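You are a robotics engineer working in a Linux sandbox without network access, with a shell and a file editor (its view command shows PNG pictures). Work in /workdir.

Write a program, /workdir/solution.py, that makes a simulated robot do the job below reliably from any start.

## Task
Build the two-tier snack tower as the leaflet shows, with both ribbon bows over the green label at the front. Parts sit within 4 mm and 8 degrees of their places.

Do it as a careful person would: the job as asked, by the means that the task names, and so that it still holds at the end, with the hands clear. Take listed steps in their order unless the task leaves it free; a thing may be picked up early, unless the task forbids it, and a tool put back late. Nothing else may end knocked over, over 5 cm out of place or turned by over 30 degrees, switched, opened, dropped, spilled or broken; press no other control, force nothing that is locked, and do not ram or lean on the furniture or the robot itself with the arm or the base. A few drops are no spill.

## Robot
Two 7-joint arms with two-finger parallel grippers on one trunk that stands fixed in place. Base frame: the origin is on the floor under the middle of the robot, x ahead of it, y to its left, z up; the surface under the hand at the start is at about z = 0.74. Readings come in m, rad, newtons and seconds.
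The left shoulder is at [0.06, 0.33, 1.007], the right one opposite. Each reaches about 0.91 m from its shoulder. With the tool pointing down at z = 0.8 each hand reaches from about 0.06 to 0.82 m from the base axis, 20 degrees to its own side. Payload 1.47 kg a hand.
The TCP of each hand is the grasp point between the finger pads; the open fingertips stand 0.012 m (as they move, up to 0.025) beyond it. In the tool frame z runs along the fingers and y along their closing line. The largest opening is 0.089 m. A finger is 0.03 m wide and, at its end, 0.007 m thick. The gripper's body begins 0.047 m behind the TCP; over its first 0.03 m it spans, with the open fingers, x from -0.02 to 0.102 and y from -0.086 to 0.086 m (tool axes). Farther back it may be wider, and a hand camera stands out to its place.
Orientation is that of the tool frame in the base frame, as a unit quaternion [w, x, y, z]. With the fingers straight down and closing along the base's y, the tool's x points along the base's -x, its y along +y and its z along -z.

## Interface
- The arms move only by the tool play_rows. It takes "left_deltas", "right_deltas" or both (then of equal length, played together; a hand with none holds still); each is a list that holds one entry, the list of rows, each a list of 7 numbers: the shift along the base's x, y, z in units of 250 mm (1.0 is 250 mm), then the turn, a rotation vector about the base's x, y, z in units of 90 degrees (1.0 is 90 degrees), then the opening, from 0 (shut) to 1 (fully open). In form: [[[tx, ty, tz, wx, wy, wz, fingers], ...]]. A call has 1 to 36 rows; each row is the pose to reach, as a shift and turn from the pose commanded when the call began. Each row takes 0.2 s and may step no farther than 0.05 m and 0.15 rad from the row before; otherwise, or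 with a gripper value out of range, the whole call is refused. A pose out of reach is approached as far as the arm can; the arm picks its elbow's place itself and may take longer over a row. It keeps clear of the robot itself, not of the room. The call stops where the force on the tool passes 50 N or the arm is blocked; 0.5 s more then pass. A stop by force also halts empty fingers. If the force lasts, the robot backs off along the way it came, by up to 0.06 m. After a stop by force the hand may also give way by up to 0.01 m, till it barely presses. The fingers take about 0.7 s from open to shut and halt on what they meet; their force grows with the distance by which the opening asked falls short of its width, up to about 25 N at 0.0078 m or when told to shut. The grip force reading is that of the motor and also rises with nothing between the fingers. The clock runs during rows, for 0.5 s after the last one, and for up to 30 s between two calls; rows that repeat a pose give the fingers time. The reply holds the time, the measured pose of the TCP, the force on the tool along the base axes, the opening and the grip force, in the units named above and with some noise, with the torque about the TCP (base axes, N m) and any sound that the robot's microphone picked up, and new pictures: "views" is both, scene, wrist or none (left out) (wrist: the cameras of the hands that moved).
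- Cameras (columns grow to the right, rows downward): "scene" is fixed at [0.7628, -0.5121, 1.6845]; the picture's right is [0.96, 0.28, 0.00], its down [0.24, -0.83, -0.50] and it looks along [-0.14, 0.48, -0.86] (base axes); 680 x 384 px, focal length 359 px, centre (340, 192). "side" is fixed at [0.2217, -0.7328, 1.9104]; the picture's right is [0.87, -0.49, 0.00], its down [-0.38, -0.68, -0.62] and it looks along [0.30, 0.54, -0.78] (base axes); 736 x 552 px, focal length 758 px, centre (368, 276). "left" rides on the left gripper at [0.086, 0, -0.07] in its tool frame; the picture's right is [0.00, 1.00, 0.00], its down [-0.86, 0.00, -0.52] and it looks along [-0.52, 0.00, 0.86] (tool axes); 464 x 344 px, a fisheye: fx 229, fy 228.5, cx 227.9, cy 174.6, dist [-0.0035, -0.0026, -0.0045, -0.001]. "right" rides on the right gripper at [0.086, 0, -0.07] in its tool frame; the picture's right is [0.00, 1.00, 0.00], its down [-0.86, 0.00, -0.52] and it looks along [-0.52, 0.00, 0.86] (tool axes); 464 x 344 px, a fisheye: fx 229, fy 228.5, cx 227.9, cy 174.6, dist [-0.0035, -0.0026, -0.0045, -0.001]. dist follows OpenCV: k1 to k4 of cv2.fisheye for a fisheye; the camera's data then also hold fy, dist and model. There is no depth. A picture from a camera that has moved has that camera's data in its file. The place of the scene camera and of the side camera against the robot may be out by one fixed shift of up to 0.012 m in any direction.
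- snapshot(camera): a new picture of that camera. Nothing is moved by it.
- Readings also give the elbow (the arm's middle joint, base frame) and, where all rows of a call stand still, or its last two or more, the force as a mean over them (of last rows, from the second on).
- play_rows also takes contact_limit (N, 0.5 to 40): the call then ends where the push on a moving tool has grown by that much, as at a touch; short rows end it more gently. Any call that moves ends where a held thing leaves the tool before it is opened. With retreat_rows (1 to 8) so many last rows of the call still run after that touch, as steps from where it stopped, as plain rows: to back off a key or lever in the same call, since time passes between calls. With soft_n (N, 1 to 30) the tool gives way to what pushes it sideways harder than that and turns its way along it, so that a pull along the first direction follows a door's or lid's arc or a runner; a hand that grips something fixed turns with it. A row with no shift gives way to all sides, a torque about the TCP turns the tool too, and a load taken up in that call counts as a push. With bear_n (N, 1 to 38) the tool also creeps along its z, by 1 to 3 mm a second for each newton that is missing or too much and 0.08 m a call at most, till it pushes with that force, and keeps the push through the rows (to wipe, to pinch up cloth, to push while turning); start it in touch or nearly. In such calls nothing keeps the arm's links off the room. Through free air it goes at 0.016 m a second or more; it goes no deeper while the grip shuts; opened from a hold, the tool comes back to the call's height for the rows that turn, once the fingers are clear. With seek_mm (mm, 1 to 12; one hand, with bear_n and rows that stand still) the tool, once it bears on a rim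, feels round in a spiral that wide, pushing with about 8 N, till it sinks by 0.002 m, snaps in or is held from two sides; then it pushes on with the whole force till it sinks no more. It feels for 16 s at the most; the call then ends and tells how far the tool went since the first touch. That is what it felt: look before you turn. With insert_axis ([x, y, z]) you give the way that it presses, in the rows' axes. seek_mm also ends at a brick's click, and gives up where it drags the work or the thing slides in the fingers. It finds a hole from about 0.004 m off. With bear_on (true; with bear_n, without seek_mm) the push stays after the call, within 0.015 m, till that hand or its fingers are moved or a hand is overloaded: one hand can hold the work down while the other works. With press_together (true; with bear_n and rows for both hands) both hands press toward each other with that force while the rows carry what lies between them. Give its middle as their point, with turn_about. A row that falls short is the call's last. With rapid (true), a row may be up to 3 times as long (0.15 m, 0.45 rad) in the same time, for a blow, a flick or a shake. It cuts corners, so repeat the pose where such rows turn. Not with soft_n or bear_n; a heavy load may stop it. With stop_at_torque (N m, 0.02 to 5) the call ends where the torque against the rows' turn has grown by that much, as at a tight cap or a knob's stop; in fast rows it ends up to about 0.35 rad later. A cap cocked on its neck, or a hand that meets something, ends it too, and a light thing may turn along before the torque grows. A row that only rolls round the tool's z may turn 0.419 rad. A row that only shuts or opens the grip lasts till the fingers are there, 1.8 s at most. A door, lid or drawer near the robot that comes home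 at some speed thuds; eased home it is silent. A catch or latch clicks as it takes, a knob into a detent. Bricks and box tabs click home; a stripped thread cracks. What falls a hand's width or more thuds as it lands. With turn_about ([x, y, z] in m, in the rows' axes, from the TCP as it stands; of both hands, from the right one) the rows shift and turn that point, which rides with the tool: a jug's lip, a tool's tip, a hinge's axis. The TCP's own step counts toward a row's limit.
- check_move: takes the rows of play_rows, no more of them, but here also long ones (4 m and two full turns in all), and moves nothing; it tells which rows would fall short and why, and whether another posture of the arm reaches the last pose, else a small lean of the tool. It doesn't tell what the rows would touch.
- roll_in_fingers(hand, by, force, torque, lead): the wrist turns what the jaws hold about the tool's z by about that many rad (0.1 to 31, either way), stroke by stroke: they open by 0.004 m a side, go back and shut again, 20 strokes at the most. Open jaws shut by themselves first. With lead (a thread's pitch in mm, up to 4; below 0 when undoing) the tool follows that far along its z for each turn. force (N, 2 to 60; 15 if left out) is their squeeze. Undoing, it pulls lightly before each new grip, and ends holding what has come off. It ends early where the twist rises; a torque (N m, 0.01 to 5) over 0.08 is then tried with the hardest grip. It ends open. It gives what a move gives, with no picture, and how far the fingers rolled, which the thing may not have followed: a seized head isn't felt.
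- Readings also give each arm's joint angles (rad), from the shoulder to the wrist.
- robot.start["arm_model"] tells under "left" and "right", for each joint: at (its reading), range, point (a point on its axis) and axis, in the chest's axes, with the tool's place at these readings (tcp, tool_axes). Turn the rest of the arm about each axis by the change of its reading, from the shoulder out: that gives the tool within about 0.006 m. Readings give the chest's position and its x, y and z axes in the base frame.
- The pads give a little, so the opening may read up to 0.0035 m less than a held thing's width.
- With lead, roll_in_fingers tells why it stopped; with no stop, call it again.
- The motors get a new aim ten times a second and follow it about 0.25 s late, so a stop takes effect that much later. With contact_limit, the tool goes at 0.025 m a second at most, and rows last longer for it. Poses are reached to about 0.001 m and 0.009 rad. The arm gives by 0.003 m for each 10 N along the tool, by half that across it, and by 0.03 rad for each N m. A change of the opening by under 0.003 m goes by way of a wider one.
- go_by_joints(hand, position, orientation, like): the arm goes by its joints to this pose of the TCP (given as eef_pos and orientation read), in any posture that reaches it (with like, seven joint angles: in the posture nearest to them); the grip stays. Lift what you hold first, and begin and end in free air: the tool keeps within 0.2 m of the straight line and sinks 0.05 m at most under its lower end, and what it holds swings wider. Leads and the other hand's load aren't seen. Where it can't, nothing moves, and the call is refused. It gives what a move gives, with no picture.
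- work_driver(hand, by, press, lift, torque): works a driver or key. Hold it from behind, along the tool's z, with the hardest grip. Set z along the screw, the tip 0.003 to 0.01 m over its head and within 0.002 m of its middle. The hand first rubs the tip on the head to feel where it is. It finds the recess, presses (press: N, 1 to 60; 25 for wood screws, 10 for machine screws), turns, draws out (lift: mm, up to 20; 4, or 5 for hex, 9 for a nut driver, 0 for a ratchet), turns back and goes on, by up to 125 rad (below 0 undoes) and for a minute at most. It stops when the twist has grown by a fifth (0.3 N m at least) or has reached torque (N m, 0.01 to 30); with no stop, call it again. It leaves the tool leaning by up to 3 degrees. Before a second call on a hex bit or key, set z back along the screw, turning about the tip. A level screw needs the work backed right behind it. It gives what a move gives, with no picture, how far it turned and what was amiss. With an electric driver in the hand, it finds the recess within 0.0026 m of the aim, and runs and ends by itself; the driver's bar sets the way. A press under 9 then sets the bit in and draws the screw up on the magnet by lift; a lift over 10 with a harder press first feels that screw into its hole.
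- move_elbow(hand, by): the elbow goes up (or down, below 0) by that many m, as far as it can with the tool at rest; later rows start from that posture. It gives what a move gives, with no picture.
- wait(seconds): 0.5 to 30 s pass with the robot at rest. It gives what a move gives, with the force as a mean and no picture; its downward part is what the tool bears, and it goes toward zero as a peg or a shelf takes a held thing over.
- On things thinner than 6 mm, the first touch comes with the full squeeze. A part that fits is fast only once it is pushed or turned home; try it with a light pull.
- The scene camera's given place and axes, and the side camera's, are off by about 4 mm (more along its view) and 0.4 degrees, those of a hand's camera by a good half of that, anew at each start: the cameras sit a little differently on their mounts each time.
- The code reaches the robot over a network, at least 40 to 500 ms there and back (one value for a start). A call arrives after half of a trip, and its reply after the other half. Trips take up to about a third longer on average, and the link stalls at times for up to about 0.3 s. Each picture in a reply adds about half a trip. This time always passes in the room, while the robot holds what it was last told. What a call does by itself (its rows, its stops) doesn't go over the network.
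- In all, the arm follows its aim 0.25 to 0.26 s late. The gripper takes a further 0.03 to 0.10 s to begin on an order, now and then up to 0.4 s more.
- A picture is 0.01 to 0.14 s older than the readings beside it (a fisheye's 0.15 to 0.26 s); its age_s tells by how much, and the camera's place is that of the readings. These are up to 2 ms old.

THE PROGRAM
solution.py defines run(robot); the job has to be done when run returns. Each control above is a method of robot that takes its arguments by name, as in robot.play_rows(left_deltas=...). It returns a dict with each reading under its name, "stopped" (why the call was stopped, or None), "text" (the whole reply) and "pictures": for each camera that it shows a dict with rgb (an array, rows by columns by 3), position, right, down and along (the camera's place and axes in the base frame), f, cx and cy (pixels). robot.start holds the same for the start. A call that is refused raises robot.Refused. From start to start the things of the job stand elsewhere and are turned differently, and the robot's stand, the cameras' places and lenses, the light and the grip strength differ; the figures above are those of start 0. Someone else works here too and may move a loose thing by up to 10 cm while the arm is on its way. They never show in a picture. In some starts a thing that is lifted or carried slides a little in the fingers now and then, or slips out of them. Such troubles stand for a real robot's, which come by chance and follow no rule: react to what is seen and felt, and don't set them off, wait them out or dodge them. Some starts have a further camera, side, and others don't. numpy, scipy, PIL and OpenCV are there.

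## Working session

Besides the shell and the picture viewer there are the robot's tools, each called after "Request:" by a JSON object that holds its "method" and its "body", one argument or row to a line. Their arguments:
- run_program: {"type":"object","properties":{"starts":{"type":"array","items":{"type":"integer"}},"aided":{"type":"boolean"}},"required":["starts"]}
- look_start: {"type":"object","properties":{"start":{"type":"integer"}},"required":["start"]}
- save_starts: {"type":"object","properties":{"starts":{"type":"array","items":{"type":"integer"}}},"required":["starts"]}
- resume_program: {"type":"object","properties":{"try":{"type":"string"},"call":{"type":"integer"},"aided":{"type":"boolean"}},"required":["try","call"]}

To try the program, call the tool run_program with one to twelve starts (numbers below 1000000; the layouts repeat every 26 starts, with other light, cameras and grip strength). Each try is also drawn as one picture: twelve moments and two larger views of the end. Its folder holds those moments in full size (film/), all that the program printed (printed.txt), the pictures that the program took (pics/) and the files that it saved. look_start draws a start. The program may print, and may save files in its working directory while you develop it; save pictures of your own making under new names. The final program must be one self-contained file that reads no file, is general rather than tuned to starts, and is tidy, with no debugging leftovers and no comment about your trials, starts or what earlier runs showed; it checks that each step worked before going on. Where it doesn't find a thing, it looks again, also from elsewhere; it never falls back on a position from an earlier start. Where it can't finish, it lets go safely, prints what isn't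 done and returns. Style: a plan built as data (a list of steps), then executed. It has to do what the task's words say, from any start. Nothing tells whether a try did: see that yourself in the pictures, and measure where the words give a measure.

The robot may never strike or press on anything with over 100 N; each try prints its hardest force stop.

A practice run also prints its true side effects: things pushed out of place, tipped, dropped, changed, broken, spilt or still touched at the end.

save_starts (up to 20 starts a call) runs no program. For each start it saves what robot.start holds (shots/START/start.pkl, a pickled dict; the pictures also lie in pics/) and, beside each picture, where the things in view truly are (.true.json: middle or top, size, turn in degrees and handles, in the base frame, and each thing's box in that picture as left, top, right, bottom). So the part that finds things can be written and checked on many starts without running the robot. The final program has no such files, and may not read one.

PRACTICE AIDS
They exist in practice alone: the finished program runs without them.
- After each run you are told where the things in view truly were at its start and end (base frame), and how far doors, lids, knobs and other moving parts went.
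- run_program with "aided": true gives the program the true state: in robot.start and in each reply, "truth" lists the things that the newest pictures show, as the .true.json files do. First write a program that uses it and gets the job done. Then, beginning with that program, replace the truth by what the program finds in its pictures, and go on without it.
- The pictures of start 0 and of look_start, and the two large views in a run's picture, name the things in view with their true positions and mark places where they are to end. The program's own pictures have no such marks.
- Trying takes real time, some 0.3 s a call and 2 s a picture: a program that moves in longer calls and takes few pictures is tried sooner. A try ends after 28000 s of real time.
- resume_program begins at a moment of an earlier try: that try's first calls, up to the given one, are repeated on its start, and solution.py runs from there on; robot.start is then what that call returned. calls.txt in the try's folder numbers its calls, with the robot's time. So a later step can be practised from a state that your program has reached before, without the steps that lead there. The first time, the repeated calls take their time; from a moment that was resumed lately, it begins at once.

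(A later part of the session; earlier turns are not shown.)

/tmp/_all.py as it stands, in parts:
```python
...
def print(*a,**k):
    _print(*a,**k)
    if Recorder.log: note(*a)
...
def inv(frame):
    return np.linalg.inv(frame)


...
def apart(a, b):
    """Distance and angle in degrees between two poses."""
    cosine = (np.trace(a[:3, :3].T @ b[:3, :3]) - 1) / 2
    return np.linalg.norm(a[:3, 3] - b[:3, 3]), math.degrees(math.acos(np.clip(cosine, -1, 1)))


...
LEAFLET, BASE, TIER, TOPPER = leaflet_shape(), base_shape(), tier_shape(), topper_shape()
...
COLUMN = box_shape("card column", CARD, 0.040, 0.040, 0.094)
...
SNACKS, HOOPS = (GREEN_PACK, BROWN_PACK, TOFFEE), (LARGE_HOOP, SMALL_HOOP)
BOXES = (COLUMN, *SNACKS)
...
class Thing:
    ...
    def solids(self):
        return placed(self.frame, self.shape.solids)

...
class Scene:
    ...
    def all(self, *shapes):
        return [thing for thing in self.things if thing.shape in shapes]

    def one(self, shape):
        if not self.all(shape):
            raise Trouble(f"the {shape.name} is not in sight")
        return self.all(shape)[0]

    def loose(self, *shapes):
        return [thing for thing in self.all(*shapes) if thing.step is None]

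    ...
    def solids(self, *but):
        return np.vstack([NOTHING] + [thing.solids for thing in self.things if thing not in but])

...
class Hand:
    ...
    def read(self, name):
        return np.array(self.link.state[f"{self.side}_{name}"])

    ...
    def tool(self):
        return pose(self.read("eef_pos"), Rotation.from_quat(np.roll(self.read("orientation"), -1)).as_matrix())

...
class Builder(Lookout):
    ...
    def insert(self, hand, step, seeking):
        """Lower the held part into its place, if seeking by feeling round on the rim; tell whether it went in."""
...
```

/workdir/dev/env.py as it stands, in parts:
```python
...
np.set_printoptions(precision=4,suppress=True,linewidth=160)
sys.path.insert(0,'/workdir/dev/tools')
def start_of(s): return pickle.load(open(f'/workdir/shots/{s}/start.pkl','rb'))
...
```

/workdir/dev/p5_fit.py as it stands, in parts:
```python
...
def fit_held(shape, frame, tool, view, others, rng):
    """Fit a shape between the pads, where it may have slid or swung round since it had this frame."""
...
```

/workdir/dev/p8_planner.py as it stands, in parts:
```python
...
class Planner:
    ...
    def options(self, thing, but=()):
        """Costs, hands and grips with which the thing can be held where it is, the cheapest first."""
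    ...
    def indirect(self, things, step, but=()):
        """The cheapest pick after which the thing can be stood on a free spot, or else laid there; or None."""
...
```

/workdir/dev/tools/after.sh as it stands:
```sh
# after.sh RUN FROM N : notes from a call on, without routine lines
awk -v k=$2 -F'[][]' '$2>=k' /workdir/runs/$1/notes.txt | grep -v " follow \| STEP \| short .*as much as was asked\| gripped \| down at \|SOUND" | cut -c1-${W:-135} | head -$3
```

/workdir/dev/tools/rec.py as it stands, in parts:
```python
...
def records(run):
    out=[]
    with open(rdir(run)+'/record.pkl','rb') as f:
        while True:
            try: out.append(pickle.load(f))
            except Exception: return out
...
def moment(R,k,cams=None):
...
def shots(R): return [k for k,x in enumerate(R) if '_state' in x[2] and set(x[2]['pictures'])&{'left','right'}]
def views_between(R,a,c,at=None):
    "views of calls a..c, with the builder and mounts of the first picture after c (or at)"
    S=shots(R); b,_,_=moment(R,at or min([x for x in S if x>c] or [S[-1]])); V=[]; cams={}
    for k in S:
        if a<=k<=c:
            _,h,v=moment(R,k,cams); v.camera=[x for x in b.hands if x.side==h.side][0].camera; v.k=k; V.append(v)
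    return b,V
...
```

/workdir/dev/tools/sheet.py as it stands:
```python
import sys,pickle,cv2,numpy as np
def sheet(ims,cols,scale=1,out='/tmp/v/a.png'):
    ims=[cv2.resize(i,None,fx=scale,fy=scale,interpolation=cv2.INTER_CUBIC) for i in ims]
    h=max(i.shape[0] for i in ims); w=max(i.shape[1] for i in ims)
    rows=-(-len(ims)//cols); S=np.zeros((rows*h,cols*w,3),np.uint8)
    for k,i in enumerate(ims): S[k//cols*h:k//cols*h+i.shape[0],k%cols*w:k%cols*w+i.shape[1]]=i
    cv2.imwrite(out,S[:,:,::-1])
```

```bash
cd /workdir/dev; bash tools/after.sh 022_start52 148 22 | cut -c1-220; echo; grep -h -o "left the tool[^\"]*" ../runs/0{19,20,21,22}_*/notes.txt | sort | uniq -c | sort -rn | head; grep -h "^.*short" ../runs/0{19,20}_*/notes.txt | sed 's/.*\] //' | cut -c1-60 | sort | uniq -c | sort -rn | head -5
```

```text
[150] DROP brown pack 0.025 [ 0.6268 -0.0157  0.9147]
[152] short left [0.0158 0.022  0.0031] the held thing left the tool [ 1.1 -1.7  3. ]
[154] measure brown pack [-1.75  0.83  1.4 ] 0.462 0.255 51
[155] short left [ 0.0037 -0.0012  0.0142] None [ 1.9 -0.3 14.8]
[157] short left [ 0.0052 -0.0019  0.0131] None [ 6.4 -0.8 26.2]
[158] INSERT put a brown pack at the back right of the base [ 9.6  -2.75 37.35] 1.82 [ 1.  -0.8  2.2]
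[159] short left [0.0056 0.0003 0.0126] None [ 4.2  0.5 14.8]
[160] short left [-0.0062  0.0003 -0.0142] None [-0.8 -0.7 -0.1]
[161] short left [ 0.0037 -0.0022 -0.007 ] stopped (left hand): the held thing left the tool; the commanded pose is now the measured  [
[161] Trouble, put a brown pack at the back right of the base: the brown pack slipped out of the fingers.
[169] search brown pack resting [ 0.6045 -0.0415  0.7959] -0.129 2.54 0.75
[169] fetch right brown pack [0.4598 0.226  0.795 ] slant 1.21e-06 0.022 0.007 8.63e-06
[172] track brown pack [-0.21  0.82  0.  ] 0.093 0.841 69
[178] set down [ 0.3575 -0.05    0.74  ] [0. 0. 1.] 0
[180] measure brown pack [ 0.4158 -0.6704  1.0392] 0.566 0.941 51
[186] track brown pack [ 1.7  -0.26  0.  ] 0.477 0.841 69
[195] fetch left brown pack [ 0.3592 -0.0503  0.786 ] slant 0 0.022 0.007 2.36e-07
[199] track brown pack [-0.65 -0.36  0.  ] 0.551 0.884 69
[205] set down [ 0.3575 -0.05    0.74  ] [0. 0. 1.] 0
[207] measure brown pack [-0.5   0.68 -0.35] 0.51 0.98 51
[213] track brown pack [0.76 0.21 0.  ] 0.171 0.928 69
[222] fetch left brown pack [ 0.3583 -0.0498  0.786 ] slant 0 0.022 0.007 2.46e-07

      2 left the tool [-0.5 -0.1 -0.1]
      1 left the tool; the commanded pose is now the measured [1.  0.6 0.7]
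      1 left the tool; the commanded pose is now the measured [0.5 0.3 0. ]
      1 left the tool; the commanded pose is now the measured [0.4 0.1 0.6]
      1 left the tool; the commanded pose is now the measured [-0.9  1.   1.6]
      1 left the tool; the commanded pose is now the measured [-0.8 -0.1  0.7]
      1 left the tool; the commanded pose is now the measured [-0.6 -0.4 -0.6]
      1 left the tool; the commanded pose is now the measured [-0.6  5.1  3.4]
      1 left the tool; the commanded pose is now the measured [-0.4  1.1 -0.1]
      1 left the tool; the commanded pose is now the measured [ 0.7 -0.4  0.3]
    108 stopped in row 11 (left hand): the force on the tool changed
     42 stopped in row 10 (left hand): the force on the tool changed
     40 stopped in row 11 (right hand): the force on the tool change
     25 stopped in row 8 (right hand): the force on the tool changed
     25 stopped in row 8 (left hand): the force on the tool changed 
```

```bash
cd /workdir/dev; cat p6_scene.py
```

```text
# ---------------------------------------------------------------- what stands where

STOCK = {BASE: 1, TIER: 1, LARGE_HOOP: 1, SMALL_HOOP: 1, GREEN_PACK: 4, BROWN_PACK: 4, TOFFEE: 4, TOPPER: 1, COLUMN: 1}
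TABLE_SPAN = np.array([(-0.41, 0.365), (-0.76, 0.67)])
NOTHING = np.zeros((0, 17))

# How high above the table a fallen thing lies on these parts of the tower.
LEDGES = {BASE: BASE_TOP, COLUMN: 0.106, TIER: 0.130, TOFFEE: 0.186}


class Trouble(Exception):
    """A step went wrong in a way that a fresh look may put right."""


class Blocked(Trouble):
    """An arm did not get to where it was sent."""


@dataclass(eq=False)
class Thing:
    """A thing on the table. Once it is in its place, `step` is the step that put it there."""
    shape: Shape
    frame: np.ndarray
    step: object = None

    @property
    def solids(self):
        return placed(self.frame, self.shape.solids)

    @property
    def middle(self):
        return apply(self.frame, self.shape.middle)


def spun(frame, angles):
    return np.array([frame @ turn(Z, angle) for angle in angles])


def fits(shape, frame, place, slack=1.0):
    """Whether a part sits in its place as closely as the task asks, with a little to spare."""
    distance, angle = apart(frame @ pose(shape.middle), place @ pose(shape.middle))
    return distance < 0.0037 * slack and angle < 7 * slack


def lettering(shape, frame, views):
    """Above zero where the lettered half of a pack's faces is the upper one in its frame."""
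    thick, wide, tall = shape.size
    across, along = np.meshgrid(np.array([-0.36, -0.3, -0.24, 0.24, 0.3, 0.36]) * wide, np.linspace(0.04, 0.96, 46) * tall)
    vote = 0.0
    for view in views:
        sight = apply(inv(frame), view.eye[:3, 3]) - shape.middle
        face = np.dstack([np.full(across.shape, np.sign(sight[0]) * thick / 2), across, along])
        columns, rows = np.moveaxis(view.project(apply(frame, face)), -1, 0)
        shown = np.isin(sample(view.labels, columns, rows, UNSEEN, cv2.INTER_NEAREST), shape.colours)
        if shown.mean() > 0.9 and abs(unit(sight)[0]) > 0.3:
            red = np.log(sample(view.image, columns, rows)[..., 0] + 10.0).mean(1)
            ink = np.abs(red - ndimage.gaussian_filter1d(red, 3, mode="nearest"))
            vote += (ink[25:-2].sum() - ink[2:-25].sum()) * abs(sight[0]) / np.linalg.norm(sight) ** 3
    return vote


class Scene:
    """The mat and the things on the table, as the pictures have shown them."""

    def __init__(self, plan):
        self.plan, self.mat = plan, None
        self.things, self.carried = [], []
        self.rng = np.random.default_rng(0)

    def all(self, *shapes):
        return [thing for thing in self.things if thing.shape in shapes]

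    def one(self, shape):
        if not self.all(shape):
            raise Trouble(f"the {shape.name} is not in sight")
        return self.all(shape)[0]

    def loose(self, *shapes):
        return [thing for thing in self.all(*shapes) if thing.step is None]

    def missing(self):
        return [shape for shape, count in STOCK.items() if len(self.all(shape)) + self.carried.count(shape) < count]

    def solids(self, *but):
        return np.vstack([NOTHING] + [thing.solids for thing in self.things if thing not in but])

    def room(self):
        """Table, mat and the two walls."""
        (near, far), (right, left) = TABLE_SPAN
        return placed(self.mat, [block((near, far), (right, left), (-0.1, 0)),
                                 block(*np.outer(MAT_SIZE / 2, (-1, 1)), (-0.05, MAT_TOP - TABLE)),
                                 block((far, far + 0.2), (-1, 1), (0, 1.5)), block((-1, 1), (left, left + 0.2), (0, 1.5))])

    def inside_mat(self, points):
        """How far points lie inside the mat's edge."""
        return (MAT_SIZE / 2 - np.abs(apply(inv(self.mat), points)[..., :2])).min(-1)

    def ground(self, points):
        return np.where(self.inside_mat(points) > 0, MAT_TOP, TABLE)

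    def on_table(self, points):
        local = apply(inv(self.mat), points)[..., :2]
        return ((local > TABLE_SPAN[:, 0]) & (local < TABLE_SPAN[:, 1])).all(-1)

    def tower(self):
        return [thing for thing in self.things if thing.step or thing.shape is BASE]

    def seated(self, shape):
        return next((thing for thing in self.all(shape) if thing.step), None)

    def move_tower(self, part, frame):
        """Move the whole tower so that one of its parts has this frame."""
        change = frame @ inv(part.frame)
        for thing in self.tower():
            thing.frame = change @ thing.frame

    def open_steps(self):
        return [step for step in self.plan if step.host and not any(thing.step is step for thing in self.things)]

    def place(self, step):
        """The pose that a step's part is to have; None while what bears it is not in its own place."""
        hosts = [thing for thing in self.all(step.host) if thing.step or thing.shape is BASE]
        return hosts[0].frame @ step.offset if hosts else None

    def recognise(self):
        """Mark the loose things that sit in a step's place."""
        for step in self.plan:
            if step in self.open_steps() and (place := self.place(step)) is not None:
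                for thing, symmetry in itertools.product(self.loose(step.shape), step.shape.symmetries):
                    if fits(step.shape, thing.frame @ symmetry, place):
                        thing.frame, thing.step = thing.frame @ symmetry, step
                        break

    def find_mat(self, views):
        maps = [evidence(view.labels, MAT.colours) for view in views]
        frames = np.array([shift(x, y, TABLE) for x in np.arange(0.35, 0.9, 0.02) for y in np.arange(-0.4, 0.4, 0.02)])
        frame = frames[coverage(MAT.patches, frames, views, maps)[0].argmax()]
        self.mat = climb(MAT, frame, views, maps, (0.02, 0.02, 0, 0, 0, 0), self.rng)[0]

    def find_leaflet(self, views):
        starts = [self.mat @ shift(x, y) for x in (0.18, 0.21) for y in np.arange(-0.12, 0.13, 0.03)]
        best = max((fit(LEAFLET, start, views, (0.01, 0.01, 0, 0, 0, 0.03), reach=12) for start in starts),
                   key=lambda result: result.support)
        note("leaflet", (inv(self.mat) @ best.frame)[:3, 3], heading(best.frame), best.support)  #dbg
        self.things = [Thing(LEAFLET, best.frame)] + [thing for thing in self.things if thing.shape is not LEAFLET]

    def maps(self, shape, views, known=()):
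        """The evidence for a shape in each view, without that which other things or known solids account for."""
        rivals = list(known)
        for thing in self.things:
            if set(thing.shape.colours) & set(shape.colours):
                gilt = shape.colours == (YELLOW,) and thing.frame[2, 2] > 0.9 and thing.shape.gilt
                rivals += list(placed(thing.frame, gilt or thing.shape.solids))
        out = [evidence(view.labels, shape.colours) for view in views]
        return [np.where(view.outline(rivals, 2), np.minimum(weights, 0) * 0.3, weights) for view, weights in zip(views, out)]

    def at_rest(self, shape, frame):
        """The level pose on the table that the frame is close to, if there is one."""
        middle = apply(frame, shape.middle)
        for rest in shape.rests:
            up = rest[2, :3] * (np.sign(frame[2, :3] @ rest[2, :3]) if shape in BOXES else 1)
            slant = np.cross(frame[:3, :3] @ up, Z)
            height = self.ground(middle) + apply(rest, shape.middle)[2]
            if frame[2, :3] @ up > math.cos(math.radians(9)) and abs(middle[2] - height) < 0.0065:
                spin = unit(slant) * math.asin(np.linalg.norm(slant))
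                return nudged(frame, shape.middle, np.r_[0, 0, height - middle[2], spin])[0]
        return None

    def refine(self, shape, frame, views, others):
        """Fit the edges: level on the table where that suits them, else freely."""
        free = fit(shape, frame, views, FREE_SPREAD, others)
        rest = self.at_rest(shape, frame)
        rest = self.at_rest(shape, free.frame) if rest is None else rest
        if rest is None or shape is TOPPER:
            return free
        rested = fit(shape, rest, views, LEVEL_SPREAD, others)
        return rested if rested.support > 0.75 * free.support - 0.05 else free

    def resting(self, shape, views, maps):
        """Rough poses, with their scores, at which the shape rests on the table or on the tower."""
        found, others = [], np.vstack([self.solids(*self.all(STAND)), self.room()[2:]])
        towers = self.all(BASE)
        ledges = {LEDGES[thing.shape] for thing in self.tower() if thing.shape in LEDGES}
        for rest, height in itertools.product(shape.rests, (0, *sorted(ledges))):
            frames = guesses(shape, shift(z=height) @ rest, views, maps, self.ground, 4000, self.rng)
            middles = frames[:, :3, :3] @ shape.middle + frames[:, :3, 3]
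            frames = frames[np.linalg.norm((middles - towers[0].middle)[:, :2], axis=1) < 0.12 if height else self.on_table(middles)]
            frames = frames[np.argsort(-coverage(shape.patches, frames, views, maps)[0])[:60]]
            frames = frames[clearance(placed(frames, shape.solids), others) > -0.014]
            for _ in range(2):
                if len(frames):
                    found.append(climb(shape, frames[0], views, maps, (0.008, 0.008, 0, 0, 0, 0.5), self.rng))
                    frames = frames[np.abs(frames - frames[0]).max((1, 2)) > 0.3]
        return found

    def leaning(self, shape, views, maps):
        """Rough poses, with their scores, at which the shape may have come to a halt in any attitude."""
        frames, others = tumbled(shape, views, maps, 6000, self.rng), np.vstack([self.solids(), self.room()])
        frames = frames[np.argsort(-coverage(shape.patches, frames, views, maps)[0])[:200]]
        frames = frames[clearance(placed(frames, shape.solids), others) > -0.025][:8]
        found = [climb(shape, frame, views, maps, (0.01, 0.01, 0.01, 0.25, 0.25, 0.25), self.rng, 12) for frame in frames]
        return [pair for pair in found if -0.014 < clearance(placed([pair[0]], shape.solids), others)[0] < 0.008]

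    def find_bow(self, shape, frame, views):
        """A hoop's pose, right side up and spun so that its knot covers the most colour outside of its band."""
        frame = frame if frame[2, 2] > 0 else frame @ shift(z=shape.size[2]) @ turn(X, 180)
        frame = fit(shape, frame, views, FREE_SPREAD, self.solids()).frame
        frames, maps = spun(frame, range(0, 360, 2)), self.maps(shape, views, placed(frame, shape.solids[:-1]))
        knot = shape.patches[np.hypot(*shape.patches[:, :2].T) > shape.size[0] / 2 + 0.002]
        return frames[coverage(knot, frames, views, maps)[0].argmax()]

    def starts(self, shape, found, views, maps):
        """Poses to fit from: the best of some rough ones, and what their colours alone cannot tell from those."""
        found.sort(key=lambda pair: -pair[1])
        frames = [frame for frame, score in found if score > max(0.3 * found[0][1], 30)][:6]
        if not frames:
            return []
        if shape in HOOPS:
            return spun(self.find_bow(shape, frames[0], views), range(-15, 16, 5))
        if shape in (BASE, TIER):
            attitudes = {round(frame[2, 2]): frame for frame, _ in found[::-1]}
            return [max((fit(shape, start, views, 2 * np.array(LEVEL_SPREAD), self.solids(), 10)
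                         for start in spun(frame, range(0, 90, 15))), key=lambda result: result.support).frame
                    for frame in attitudes.values()]
        tilted = frames[:2] + [frames[0] @ turn(Z, 180)] * (shape is TOPPER)
        spread = (0.006, 0.006, 0.008, 0.25, 0.25, 0.2)
        return frames + [climb(shape, frame, views, maps, spread, self.rng, 10)[0] for frame in tilted]

    def search(self, shape, views):
        """The pose of the surest further thing of this shape, or None."""
        maps, found = self.maps(shape, views), []
        steps = [step for step in self.open_steps() if step.shape is shape]
        places = [self.place(step) for step in steps + [step.makeshift for step in steps] if step]
        results = [fit(shape, place, views, SEATED_SPREAD, self.solids()) for place in places if place is not None]
        for guess in (self.resting, self.leaning)[:1 + (shape is not BASE)]:
            starts = self.starts(shape, guess(shape, views, maps), views, maps)
            for result in results + [self.refine(shape, start, views, self.solids()) for start in starts]:
                (score,), (area,) = coverage(shape.patches, result.frame, views, maps)
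                if score > max(150, 0.5 * area) and result.support > max(0.3, 1.1 - score / area):
                    found.append((score / area + result.support + 0.15 * math.log(score), result))
            if found:
                best = max(found, key=lambda pair: pair[0])[1]
                note("search", shape.name, guess.__name__, apply(best.frame, shape.middle), best.frame[2, 2], round(max(w for w, _ in found), 2), round(best.support, 2))  #dbg
                return best.frame
        return None

    def complete(self, views):
        """Add the missing things that the views show."""
        for shape in self.missing():
            while shape in self.missing() and (frame := self.search(shape, views)) is not None:
                self.things.append(Thing(shape, frame))
                self.orient(self.things[-1], views)
                self.recognise()

    def orient(self, thing, views):
        """Settle a new thing's front or top, and the stand that an upright topper must be in."""
        if thing.shape is BASE:
            sides = spun(thing.frame, range(0, 360, 90))
            maps = [(view.labels == GREEN) - 1.0 * np.isin(view.labels, (PAPER, WHITE)) for view in views]
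            thing.frame = sides[coverage(LABEL.patches, sides, views, maps)[0].argmax()]
        elif thing.shape is TOPPER and thing.frame[2, 2] > 0.9 and thing.frame[2, 3] < MAT_TOP + 0.05:
            foot = pose(np.r_[thing.frame[:2, 3], self.ground(thing.frame[:3, 3])]) @ turn(Z, heading(thing.frame))
            self.things = [other for other in self.things if other.shape is not STAND] + [Thing(STAND, foot)]
        elif thing.shape in SNACKS and lettering(thing.shape, thing.frame, views) < (-1.5 if thing.frame[2, 2] > 0.9 else 0):
            note("flip", thing.shape.name, thing.middle, lettering(thing.shape, thing.frame, views))  #dbg
            thing.frame = thing.frame @ shift(z=thing.shape.size[2]) @ turn(X, 180)

    def review(self, views, others):
        """The loose things and seated snacks of which the views show neither colour nor edges where they were."""
        gone = []
        for thing in [thing for thing in self.all(*STOCK) if not thing.step or thing.shape in SNACKS]:
            hiding = np.vstack([self.solids(thing), others])
            right, wrong = presence(thing.shape, thing.frame, views, hiding)
            allowed = max(450, 3 * right) if thing.step else max(120, 0.4 * right)
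            if wrong > allowed and not (thing.shape is BASE and self.seated(LARGE_HOOP)):
                result = fit(thing.shape, thing.frame, views, SEATED_SPREAD, hiding)
                if result.support < 0.52:
                    note("gone", thing.shape.name, thing.middle, round(right), round(wrong), result.support, result.count)  #dbg
                    gone.append(thing)
        return gone

    def follow(self, views, others):
        """Fit the tower anew by its top tier; tell whether the views bear it out or show too little to say."""
        top = self.seated(TIER) or self.one(BASE)
        hiding = np.vstack([self.solids(top), others])
        result = fit(top.shape, top.frame, views, np.array(SEATED_SPREAD if top.step else LEVEL_SPREAD) / 2, hiding)
        if result.support < 0.75:
            rival = fit(top.shape, top.frame, views, 2 * np.array(LEVEL_SPREAD), hiding, reach=14)
            result = rival if rival.support > result.support + 0.2 else result
        note("follow", top.shape.name, (result.frame - top.frame)[:3, 3] * 1e3, apart(result.frame, top.frame)[1], result.support, result.count)  #dbg
        if result.support > 0.7 and result.count > 20:
            self.move_tower(top, result.frame)
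        return result.support > 0.45 or result.count <= 20

    def find_tower(self, views):
        """Look for a base that has been moved. Its load goes with it."""
        base, tower, things = self.one(BASE), self.tower(), self.things
        self.things = [thing for thing in things if thing not in tower]
        frame, self.things = self.search(BASE, views), things
        if frame is not None:
            alike = spun(frame, range(0, 360, 45 if tower[1:] else 90))
            self.move_tower(base, min(alike, key=lambda turned: apart(turned, base.frame)[1]))

    def update(self, views):
        """Forget the things that have left their places, follow the tower and look for all that is missing."""
        gone = self.review(views, NOTHING)
        self.things = [thing for thing in self.things if thing not in gone or thing.shape is BASE]
        if self.all(BASE) and (self.one(BASE) in gone or not self.follow(views, NOTHING)):
            self.find_tower(views)
        self.complete(views)
        self.recognise()
```

```bash
cd /workdir/dev; bash tools/after.sh 022_start53 440 40 | cut -c1-200
```

```text
[440] INSERT put a toffee bar at the front of the upper tier [ 0.04  0.13 -1.92] 0.298 [0.2 0.5 1.4]
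[444] track toffee bar [ 0.07 -0.61 -0.08] 0.668 0.727 33
[444] fetch right small hoop [ 0.587  -0.2903  0.762 ] slant 15 0.058 0.008 2.37
[448] track small hoop [-0.48 -0.35  0.  ] 0.24 0.978 232
[455] posture [ 0.42  0.02  0.28  1.83 -0.18  1.1   0.74] [ 0.91  0.01 -0.22  1.84 -0.18  1.09  0.74]
[456] DROP small hoop 0.025 [0.6037 0.0221 0.9897]
[458] short right [-0.0139 -0.0108  0.0187] the held thing left the tool [ 0.  -0.2 -0.9]
[458] Trouble, lower the small hoop round the bars: the small hoop slipped out of the fingers.
[473] gone green pack [0.5608 0.0313 0.8093] 125 664 0.4 45
[473] search small hoop leaning [0.5959 0.0213 0.9201] 0.677 3.02 0.75
[473] missing ['green pack']
[495] missing ['green pack']
[522] Trouble, put a green pack at the front of the base: no grip on the green pack was found.
[529] missing ['green pack']
[551] missing ['green pack']
[578] Trouble, put a green pack at the front of the base: no grip on the green pack was found.
[585] missing ['green pack']
[607] missing ['green pack']
[634] Trouble, put a green pack at the front of the base: no grip on the green pack was found.
[641] missing ['green pack']
[663] missing ['green pack']
[690] Trouble, put a green pack at the front of the base: no grip on the green pack was found.
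[697] missing ['green pack']
[719] missing ['green pack']
[746] Trouble, put a green pack at the front of the base: no grip on the green pack was found.
[753] missing ['green pack']
[775] missing ['green pack']
[802] Trouble, put a green pack at the front of the base: no grip on the green pack was found.
[809] missing ['green pack']
[811] refused it found no way there; nothing moved
[812] by rows True [-0.08 -0.49  0.8   2.64 -0.14  0.39  0.86] [ 0.63 -0.34  0.07  2.59 -0.77  0.53  1.31]
[812] posture [-0.08 -0.49  0.8   2.64 -0.14  0.39  0.86] [ 0.63 -0.34  0.07  2.59 -0.77  0.53  1.31]
[833] missing ['green pack']
[860] Trouble, put a green pack at the front of the base: no grip on the green pack was found.
[867] missing ['green pack']
[889] missing ['green pack']
[916] Trouble, put a green pack at the front of the base: no grip on the green pack was found.
[923] missing ['green pack']
[945] missing ['green pack']
[972] Trouble, put a green pack at the front of the base: no grip on the green pack was found.
```

```bash
cd /workdir/dev; bash tools/after.sh 022_start75 630 40 | cut -c1-200; cat tools/rec.py | head -70
```

```text
[633] track crescent topper [0.13 0.14 0.13] 0.525 0.77 100
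[640] DROP crescent topper 0.025 [ 0.6059 -0.0064  0.9994]
[642] short right [ 0.0197 -0.0175 -0.0046] the held thing left the tool [-0.3  0.2 -0.3]
[642] Trouble, put the crescent in the post: the crescent topper slipped out of the fingers.
[649] search crescent topper resting [0.6099 0.0547 0.9099] 0.997 2.19 0.35
[649] Trouble, put the crescent in the post: no grip on the crescent topper was found.
[657] search crescent topper leaning [0.602  0.0001 0.9148] -0.684 2.09 0.37
[657] Trouble, put the crescent in the post: no grip on the crescent topper was found.
[671] missing ['crescent topper']
[693] missing ['crescent topper']
[715] search crescent topper resting [ 0.6357 -0.0419  0.9937] 0.999 2.18 0.35
[715] fetch right crescent topper [ 0.6357 -0.0419  0.9937] slant 13 0.051 0.007 0.00656
[719] gone crescent topper [ 0.6357 -0.0419  0.9937] 21 1581 0.165 127
[719] Trouble, put the crescent in the post: the crescent topper is not where it was.
[726] gone crescent topper [ 0.6357 -0.0419  0.9937] 664 2017 0.144 397
[733] missing ['crescent topper']
[755] missing ['crescent topper']
[777] search crescent topper resting [ 0.6403 -0.049   1.0012] 0.984 2.12 0.34
[777] fetch right crescent topper [ 0.6403 -0.049   1.0012] slant 6.88 0.051 0.007 7.3e-05
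[781] gone crescent topper [ 0.6403 -0.049   1.0012] 250 1557 0.146 130
[781] Trouble, put the crescent in the post: the crescent topper is not where it was.
[788] gone crescent topper [ 0.6403 -0.049   1.0012] 594 1942 0.171 374
[795] missing ['crescent topper']
[817] missing ['crescent topper']
[839] search crescent topper leaning [0.5987 0.0179 0.9279] -0.201 1.94 0.4
[839] Trouble, put the crescent in the post: no grip on the crescent topper was found.
[851] missing ['crescent topper']
[873] missing ['crescent topper']
[895] Trouble, put the crescent in the post: no grip on the crescent topper was found.
[901] search crescent topper leaning [ 0.5958 -0.0033  0.932 ] 0.228 1.92 0.33
[901] Trouble, put the crescent in the post: no grip on the crescent topper was found.
[915] missing ['crescent topper']
[937] missing ['crescent topper']
[959] Trouble, put the crescent in the post: no grip on the crescent topper was found.
[965] missing ['crescent topper']
[987] missing ['crescent topper']
[1009] search crescent topper resting [ 0.6478 -0.0468  1.0004] 0.985 2.27 0.31
[1009] fetch right crescent topper [ 0.6478 -0.0468  1.0004] slant 10.1 0.051 0.007 0.00275
[1013] gone crescent topper [ 0.6478 -0.0468  1.0004] 0 1793 0 128
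[1013] Trouble, put the crescent in the post: the crescent topper is not where it was.
import sys; sys.path.insert(0,'/workdir/dev')
from env import *
import env
def rdir(run): return glob.glob(f'/workdir/runs/{run}*')[0] if not os.path.isdir(f'/workdir/runs/{run}') else f'/workdir/runs/{run}'
def records(run):
    out=[]
    with open(rdir(run)+'/record.pkl','rb') as f:
        while True:
            try: out.append(pickle.load(f))
            except Exception: return out
def decode(r):
    r=dict(r)
    if r.get('pictures'): r['pictures']={k:{**p,'rgb':cv2.imdecode(p['rgb'],1)} for k,p in r['pictures'].items()}
    return r
class Stop(BaseException): pass
class Replay:
    class Refused(Exception): pass
    def __init__(s,R,until=10**9): s.R=R; s.k=0; s.until=until; s.start=decode(R[0][2])
    def __getattr__(s,name):
        def call(**a):
            s.k+=1
            if s.k>=len(s.R) or s.k>s.until or s.R[s.k][0]!=name: raise Stop(f'{s.k} {name}')
            r=s.R[s.k][2]
            if 'refused' in r: raise s.Refused(r['refused'])
            return decode(r)
        return call
def moment(R,k,cams=None):
    "builder with the state at call k, its hand and view"
    r=decode(R[k][2]); st=r['_state']; Recorder.count=k
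    class Rb: start={**decode(R[0][2]),**r}
    b=Builder(Rb); b.scene.mat=st['mat']; b.scene.things=[Thing(SHAPES[n],f,PLAN[i+1] if i else None) for n,f,i in st['things']]
    for h in b.hands:
        m,held=st['hands'][h.side]; h.camera.mount=m; h.held=held and Thing(SHAPES[held[0]],held[1]); h.opening=h.width
    side=[x for x in r['pictures'] if x in('left','right')][0]; h=[x for x in b.hands if x.side==side][0]
    if cams is not None: h.camera.mat,h.camera.wood=cams.get(side,(h.camera.mat,h.camera.wood))
    v=View(r['pictures'][side],h.camera,[*placed(h.tool,HOUSING[:2]+fingers(h.width)),*b.other(h).solids()[0]])
    if cams is not None: cams[side]=(h.camera.mat,h.camera.wood)
    return b,h,v
def shots(R): return [k for k,x in enumerate(R) if '_state' in x[2] and set(x[2]['pictures'])&{'left','right'}]
def views_between(R,a,c,at=None):
    "views of calls a..c, with the builder and mounts of the first picture after c (or at)"
    S=shots(R); b,_,_=moment(R,at or min([x for x in S if x>c] or [S[-1]])); V=[]; cams={}
    for k in S:
        if a<=k<=c:
            _,h,v=moment(R,k,cams); v.camera=[x for x in b.hands if x.side==h.side][0].camera; v.k=k; V.append(v)
    return b,V
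def overlay(b,h,v,k=2):
    items=[(t.shape,t.frame) for t in b.scene.things]+([(h.held.shape,h.tool@h.held.frame)] if h.held else [])
    im=cv2.resize(v.image,None,fx=k,fy=k,interpolation=cv2.INTER_CUBIC)
    for i,(sh,f) in enumerate(items):
        oth=np.vstack([np.zeros((0,17))]+[placed(g,s2.solids) for j,(s2,g) in enumerate(items) if j!=i])
        e=visible_edges(sh,f,v,oth)
        if len(e):
            for q in (v.project(apply(f,e[:,:3]))+.5)*k-.5: cv2.circle(im,tuple((q*4).round().astype(int).tolist()),4,(255,0,255),-1,cv2.LINE_AA,2)
    return im
def show(run,ks,k=1.5,labels=True,cols=2):
    R=records(run); S=shots(R); ims=[]
    for c in ks:
        c=max(x for x in S if x<=c); b,h,v=moment(R,c); im=overlay(b,h,v,k); cv2.putText(im,str(c),(5,20),0,.7,(255,255,255),2); ims.append(im)
        if labels: ims.append(cv2.resize(PAL[v.labels],None,fx=k,fy=k,interpolation=cv2.INTER_NEAREST))
    sheet(ims,cols)
if __name__=='__main__':
    if sys.argv[1]=='redo':
        R=records(sys.argv[2]); os.chdir(rdir(sys.argv[2]))
        try: run(Replay(R))
        except Stop as e: print('stop',e)
    else: show(sys.argv[1],[int(a) for a in sys.argv[2:] if a!='-n'],labels='-n' not in sys.argv)
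```

```bash
cd /workdir/dev; grep -h "measure" ../runs/0{19,20}_*/notes.txt | awk '{s=$(NF-1); b=int(s*10); c[b]++} END{for(k in c) print k, c[k]}' | sort -n | paste -s; grep  "measure" ../runs/0{19,20}_*/notes.txt | awk '$(NF-1)<0.45' | cut -c9-120 | head -20; sed -n '/^def fit_held/,/^def presence/p' p5_fit.py; python3 tools/rec.py 022_start52 148 154 -n
```

```text
-22 1	-7 1	-4 1	1 1	2 1	6 3	7 15	8 47	9 302	10 81
019_start48/notes.txt:[52] measure card column [-0.6814  0.601  -0.6434] 1.42 0.267 30
019_start49/notes.txt:[182] short left [0.0107 0.0281 0.0003] stopped (left hand): the held thing left the tool;
020_start39/notes.txt:[391] short left [ 0.07 -0.14 -0.01] stopped (left hand): the held thing left the tool; th
020_start39/notes.txt:[450] short left [ 0.001   0.0006 -0.002 ] stopped (left hand): the held thing left the to
020_start46/notes.txt:[222] short right [-0.0004 -0.0003  0.0002] stopped (right hand): the held thing left the 
def fit_held(shape, frame, tool, view, others, rng):
    """Fit a shape between the pads, where it may have slid or swung round since it had this frame."""
    play = 1 if shape in BOXES else 2
    pads, spread = tool @ shift(z=0.012), np.array(HELD_SPREAD) * (1, play, 1, play, 1, play ** 2)
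    down = np.r_[unit(-tool[2, :3] * [1, 0, 1]), 0, 0, 0]

    def merit(result):
        move = inv(pads) @ result.frame @ inv(frame) @ pads
        change = np.r_[move[:3, 3], Rotation.from_matrix(move[:3, :3]).as_rotvec()]
        change -= 0.6 * max(change @ down, 0) * down
        return result.support - 0.055 * np.log1p(((change / spread) ** 2).sum())

    best = Fit(frame, 0, 0)
    for count, scale, slide in ((1, 0, 0), (20, 1, 0.004), (30, 2, 0.012), (20, 1, 0.003)):
        changes = rng.normal(size=(count, 6)) * spread * scale * np.tile((1, 0.5), 3)
        changes += np.outer(rng.uniform(-slide / 2, slide, count), down)
        starts = nudged(best.frame, apply(inv(best.frame), pads[:3, 3]), changes, tool[:3, :3])
        best = max([best, *(fit(shape, start, [view], spread, others, 4, pads) for start in starts)], key=merit)
    return best


def presence(shape, frame, views, others):
```

View /tmp/v/a.png

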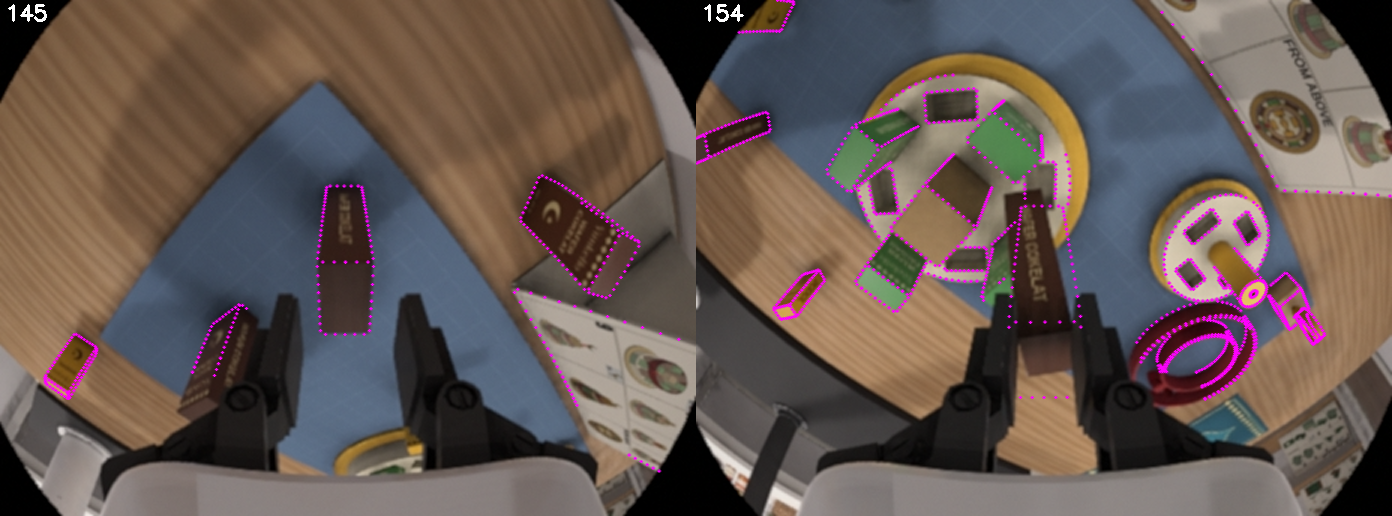

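```bash
cd /workdir/dev; grep -n "HELD_SPREAD =" p5_fit.py; cat > /tmp/t1.py <<'EOF'
import sys; sys.path.insert(0,'/workdir/dev/tools')
from rec import *
import env, time, inspect
src=open('/workdir/dev/p5_fit.py').read()
a=src.index('def fit_held'); c=src.index('def presence')
R=records('022_start52')
b,h,v=moment(R,154)
for stages in ["((1, 0, 0), (20, 1, 0.004), (30, 2, 0.012), (20, 1, 0.003))","((1, 0, 0), (20, 1, 0.004), (30, 2, 0.012), (20, 1, 0.026), (20, 1, 0.003))"]:
    g=dict(fit_held.__globals__); exec(src[a:c].replace("((1, 0, 0), (20, 1, 0.004), (30, 2, 0.012), (20, 1, 0.003))",stages),g)
    for seed in range(5):
        t=time.time(); r=g['fit_held'](h.held.shape,h.tool@h.held.frame,h.tool,v,b.scene.solids(),np.random.default_rng(seed))
        print(((inv(h.tool)@r.frame-h.held.frame)[:3,3]*1e3).round(1),round(apart(r.frame,h.tool@h.held.frame)[1],1),round(r.support,2),r.count,round(time.time()-t,2))
EOF
python3 /tmp/t1.py 2>&1 | tail -12
```

```text
6:HELD_SPREAD = (0.002, 0.0007, 0.0015, 0.006, 0.03, 0.006)
[-1.2  0.8  0.8] 0.4 0.25 51 1.0
[-0.8  0.7  0.7] 0.8 0.28 53 0.94
[-0.5  0.9  0.6] 0.4 0.26 53 0.95
[-1.7  0.7  1.6] 0.3 0.29 51 0.99
[-2.1  0.8  1.6] 0.2 0.25 51 0.93
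[-1.2  0.8  0.8] 0.4 0.25 51 1.22
[-0.8  0.7  0.7] 0.8 0.28 53 1.22
[-0.7  0.6  0.3] 0.5 0.21 53 1.21
[-1.   0.9 -0.3] 1.3 0.25 53 1.24
[-2.1  0.8  1.6] 0.2 0.25 51 1.23
```

```bash
cd /workdir/dev; sed -n '/^class Planner/,/def approach/p' p8_planner.py; cat > /tmp/t3.py <<'EOF'
import sys; sys.path.insert(0,'/workdir/dev/tools')
from rec import *
import env, time, itertools
for run,k in (('022_start43',200),('022_start52',172),('022_start72',535)):
    R=records(run); S=shots(R)
    b,h,v=moment(R,min(x for x in S if x>=k))
    for hh in b.hands: hh.held=None
    base=b.scene.one(BASE)
    for t in b.scene.loose(*BOXES):
        if np.linalg.norm((t.middle-base.middle)[:2])<0.11:
            print(run,t.shape.name,(t.middle-base.middle).round(3),t.frame[:3,2].round(2),len(b.planner.options(t)))
            near=sorted([o for o in b.scene.all(*SNACKS,COLUMN) if o is not t],key=lambda o:np.linalg.norm(o.middle-t.middle))[:3]
            for n in (1,2):
              for bl in itertools.combinations(near,n):
                t0=time.time(); p=b.planner.indirect([t],None,bl); 
                print('  ',[(o.shape.name,o.step and o.step.words[-25:]) for o in bl],len(b.planner.options(t,bl)),bool(p),round(time.time()-t0,1), n==1 and bool(b.planner.indirect(list(bl),None)))
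EOF
python3 /tmp/t3.py 2>&1 | tail -30 | cut -c1-200
```

```text
class Planner:
    """Finds grips, and paths on which the arm reaches and touches nothing."""

    def __init__(self, scene, hands):
        self.scene, self.hands = scene, hands

    def obstacles(self, hand, *but):
        return np.vstack([self.scene.room(), POLE, self.scene.solids(*but)] + [other.parked for other in self.hands if other is not hand])

    def rate(self, hand, tools, gripper, obstacles, near=None):
        """Postures and costs of tool poses; the cost is infinite where a pose is out of reach or too tight."""
        joints, cost = hand.arm.solve(tools, near)
        for target in hand.shunned:
            cost += 4 * (np.abs((tools - target)[:, :3] * [1, 1, 1, 3]).max((1, 2)) < 0.3)
        chosen = np.isfinite(cost)
        if chosen.any():
            links = hand.arm.forward(joints[chosen])[1]
            gaps = np.min([clearance(placed(tools[chosen], gripper), obstacles),
                           clearance(placed(tools[chosen], HOUSING), obstacles) - 0.004,
                           clearance(links, obstacles) - 0.008], 0)
            cost[chosen] += np.where(gaps > 0.001, np.clip(1 - gaps / 0.012, 0, 1) ** 2 * 2, np.inf)
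        return joints, cost

    def trace(self, hand, stops, gripper, obstacles, near=None):
        """The route through the stops, or None."""
        tools = np.array([stops[0], *line(stops, 0.015)])
        if near is None:
            (near,), _ = hand.arm.solve(tools[len(tools) // 2])
        joints, cost = self.rate(hand, tools, gripper, obstacles, near)
        if not np.isfinite(cost).all() or np.abs(np.diff(joints[:, 3:], axis=0)).max() > 0.6:
            return None
        return Route(hand, list(stops), joints[0], float(cost.max()))

    def raised(self, hand, tool, solids, height):
        """Poses that have the solids above a height: straight up, then drawn ever nearer to the shoulder."""
        rise = max(0.01, height - lowest(placed(tool, [*solids, *HOUSING]))) * Z
        inward = unit((hand.arm.shoulder - tool[:3, 3]) * [1, 1, 0])
        return [pose(rise + pull * inward) @ tool for pull in (0, 0.025, 0.06)]

    def headroom(self, point, *but):
        """The height that is safely above the things round a point."""
        near = [thing for thing in self.scene.all(*STOCK) if thing not in but and np.linalg.norm((thing.middle - point)[:2]) < 0.13]
        return max([CRUISE] + [highest(thing.solids) + 0.012 for thing in near])

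    def approach(self, hand, thing, grip, but=()):
022_start43 brown pack [ 0.055 -0.043  0.037] [0.23 0.1  0.97] 0
   [('green pack', 'k at the back of the base')] 42 True 0.8 True
   [('green pack', ' at the right of the base')] 0 False 0.2 True
   [('card column', "lumn in the base's middle")] 0 False 0.2 True
   [('green pack', 'k at the back of the base'), ('green pack', ' at the right of the base')] 74 True 0.7 False
   [('green pack', 'k at the back of the base'), ('card column', "lumn in the base's middle")] 42 True 0.7 False
   [('green pack', ' at the right of the base'), ('card column', "lumn in the base's middle")] 0 False 0.2 False
022_start52 brown pack [ 0.039 -0.05   0.015] [ 0.02 -0.99 -0.13] 0
   [('green pack', ' at the right of the base')] 38 True 0.7 True
   [('green pack', 'k at the back of the base')] 0 False 0.1 True
   [('card column', "lumn in the base's middle")] 0 False 0.1 True
   [('green pack', ' at the right of the base'), ('green pack', 'k at the back of the base')] 46 True 0.6 False
   [('green pack', ' at the right of the base'), ('card column', "lumn in the base's middle")] 38 True 0.6 False
   [('green pack', 'k at the back of the base'), ('card column', "lumn in the base's middle")] 16 True 0.8 False
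```

```bash
cd /workdir/dev; bash tools/after.sh 022_start54 680 12 | cut -c1-160; bash tools/after.sh 022_start72 515 10 | cut -c1-160; python3 - <<'EOF'
import sys; sys.path.insert(0,'/workdir/dev/tools')
from rec import *
ims=[]
for run,ks in (('022_start54',(689,692)),('022_start75',(647,649)),('022_start72',(524,528))):
    R=records(run); S=shots(R)
    b,V=views_between(R,ks[0]-2,ks[1]+1)
    for v in V[:3]:
        ims.append(v.image.copy())
sheet(ims,3)
EOF
```

```text
[683] DROP crescent topper 0.09 [ 0.6594 -0.2329  0.9917]
[685] short right [ 0.06 -0.07 -0.01] the held thing left the tool [ 0.3  0.3 -0.2]
[685] Trouble, put the crescent in the post: the crescent topper slipped out of the fingers.
[692] search crescent topper resting [ 0.7458 -0.2288  0.7555] -0.0878 2.28 0.69
[692] Trouble, put the crescent in the post: no grip on the crescent topper was found.
[698] search crescent topper resting [ 0.7462 -0.2283  0.7547] -0.0441 2.38 0.69
[698] Trouble, put the crescent in the post: no grip on the crescent topper was found.
[704] search crescent topper resting [ 0.7461 -0.2285  0.7549] -0.0391 2.36 0.66
[704] Trouble, put the crescent in the post: no grip on the crescent topper was found.
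[710] search crescent topper resting [ 0.7459 -0.2284  0.7551] -0.0484 2.34 0.67
[710] Trouble, put the crescent in the post: no grip on the crescent topper was found.
[716] search crescent topper resting [ 0.7462 -0.2284  0.7545] -0.0367 2.34 0.66
[519] DROP toffee bar 0.01 [ 0.5524 -0.0516  0.989 ]
[521] short right [-0.0068  0.0074 -0.0045] the held thing left the tool [-0.5 -0.1 -0.1]
[521] Trouble, put a toffee bar at the front of the upper tier: the toffee bar slipped out of the fingers.
[528] search toffee bar resting [ 0.5789 -0.0467  0.8868] 0.0448 2.49 0.55
[528] flip toffee bar [ 0.5789 -0.0467  0.8868] -16.7
[528] Trouble, put a toffee bar at the front of the upper tier: no grip on the toffee bar was found.
[534] search toffee bar resting [ 0.5769 -0.0557  0.896 ] -0.202 2.36 0.43
[534] Trouble, put a toffee bar at the front of the upper tier: no grip on the toffee bar was found.
[540] search toffee bar resting [ 0.5785 -0.0513  0.8968] 0.479 2.52 0.6
[540] Trouble, put a toffee bar at the front of the upper tier: no grip on the toffee bar was found.
```

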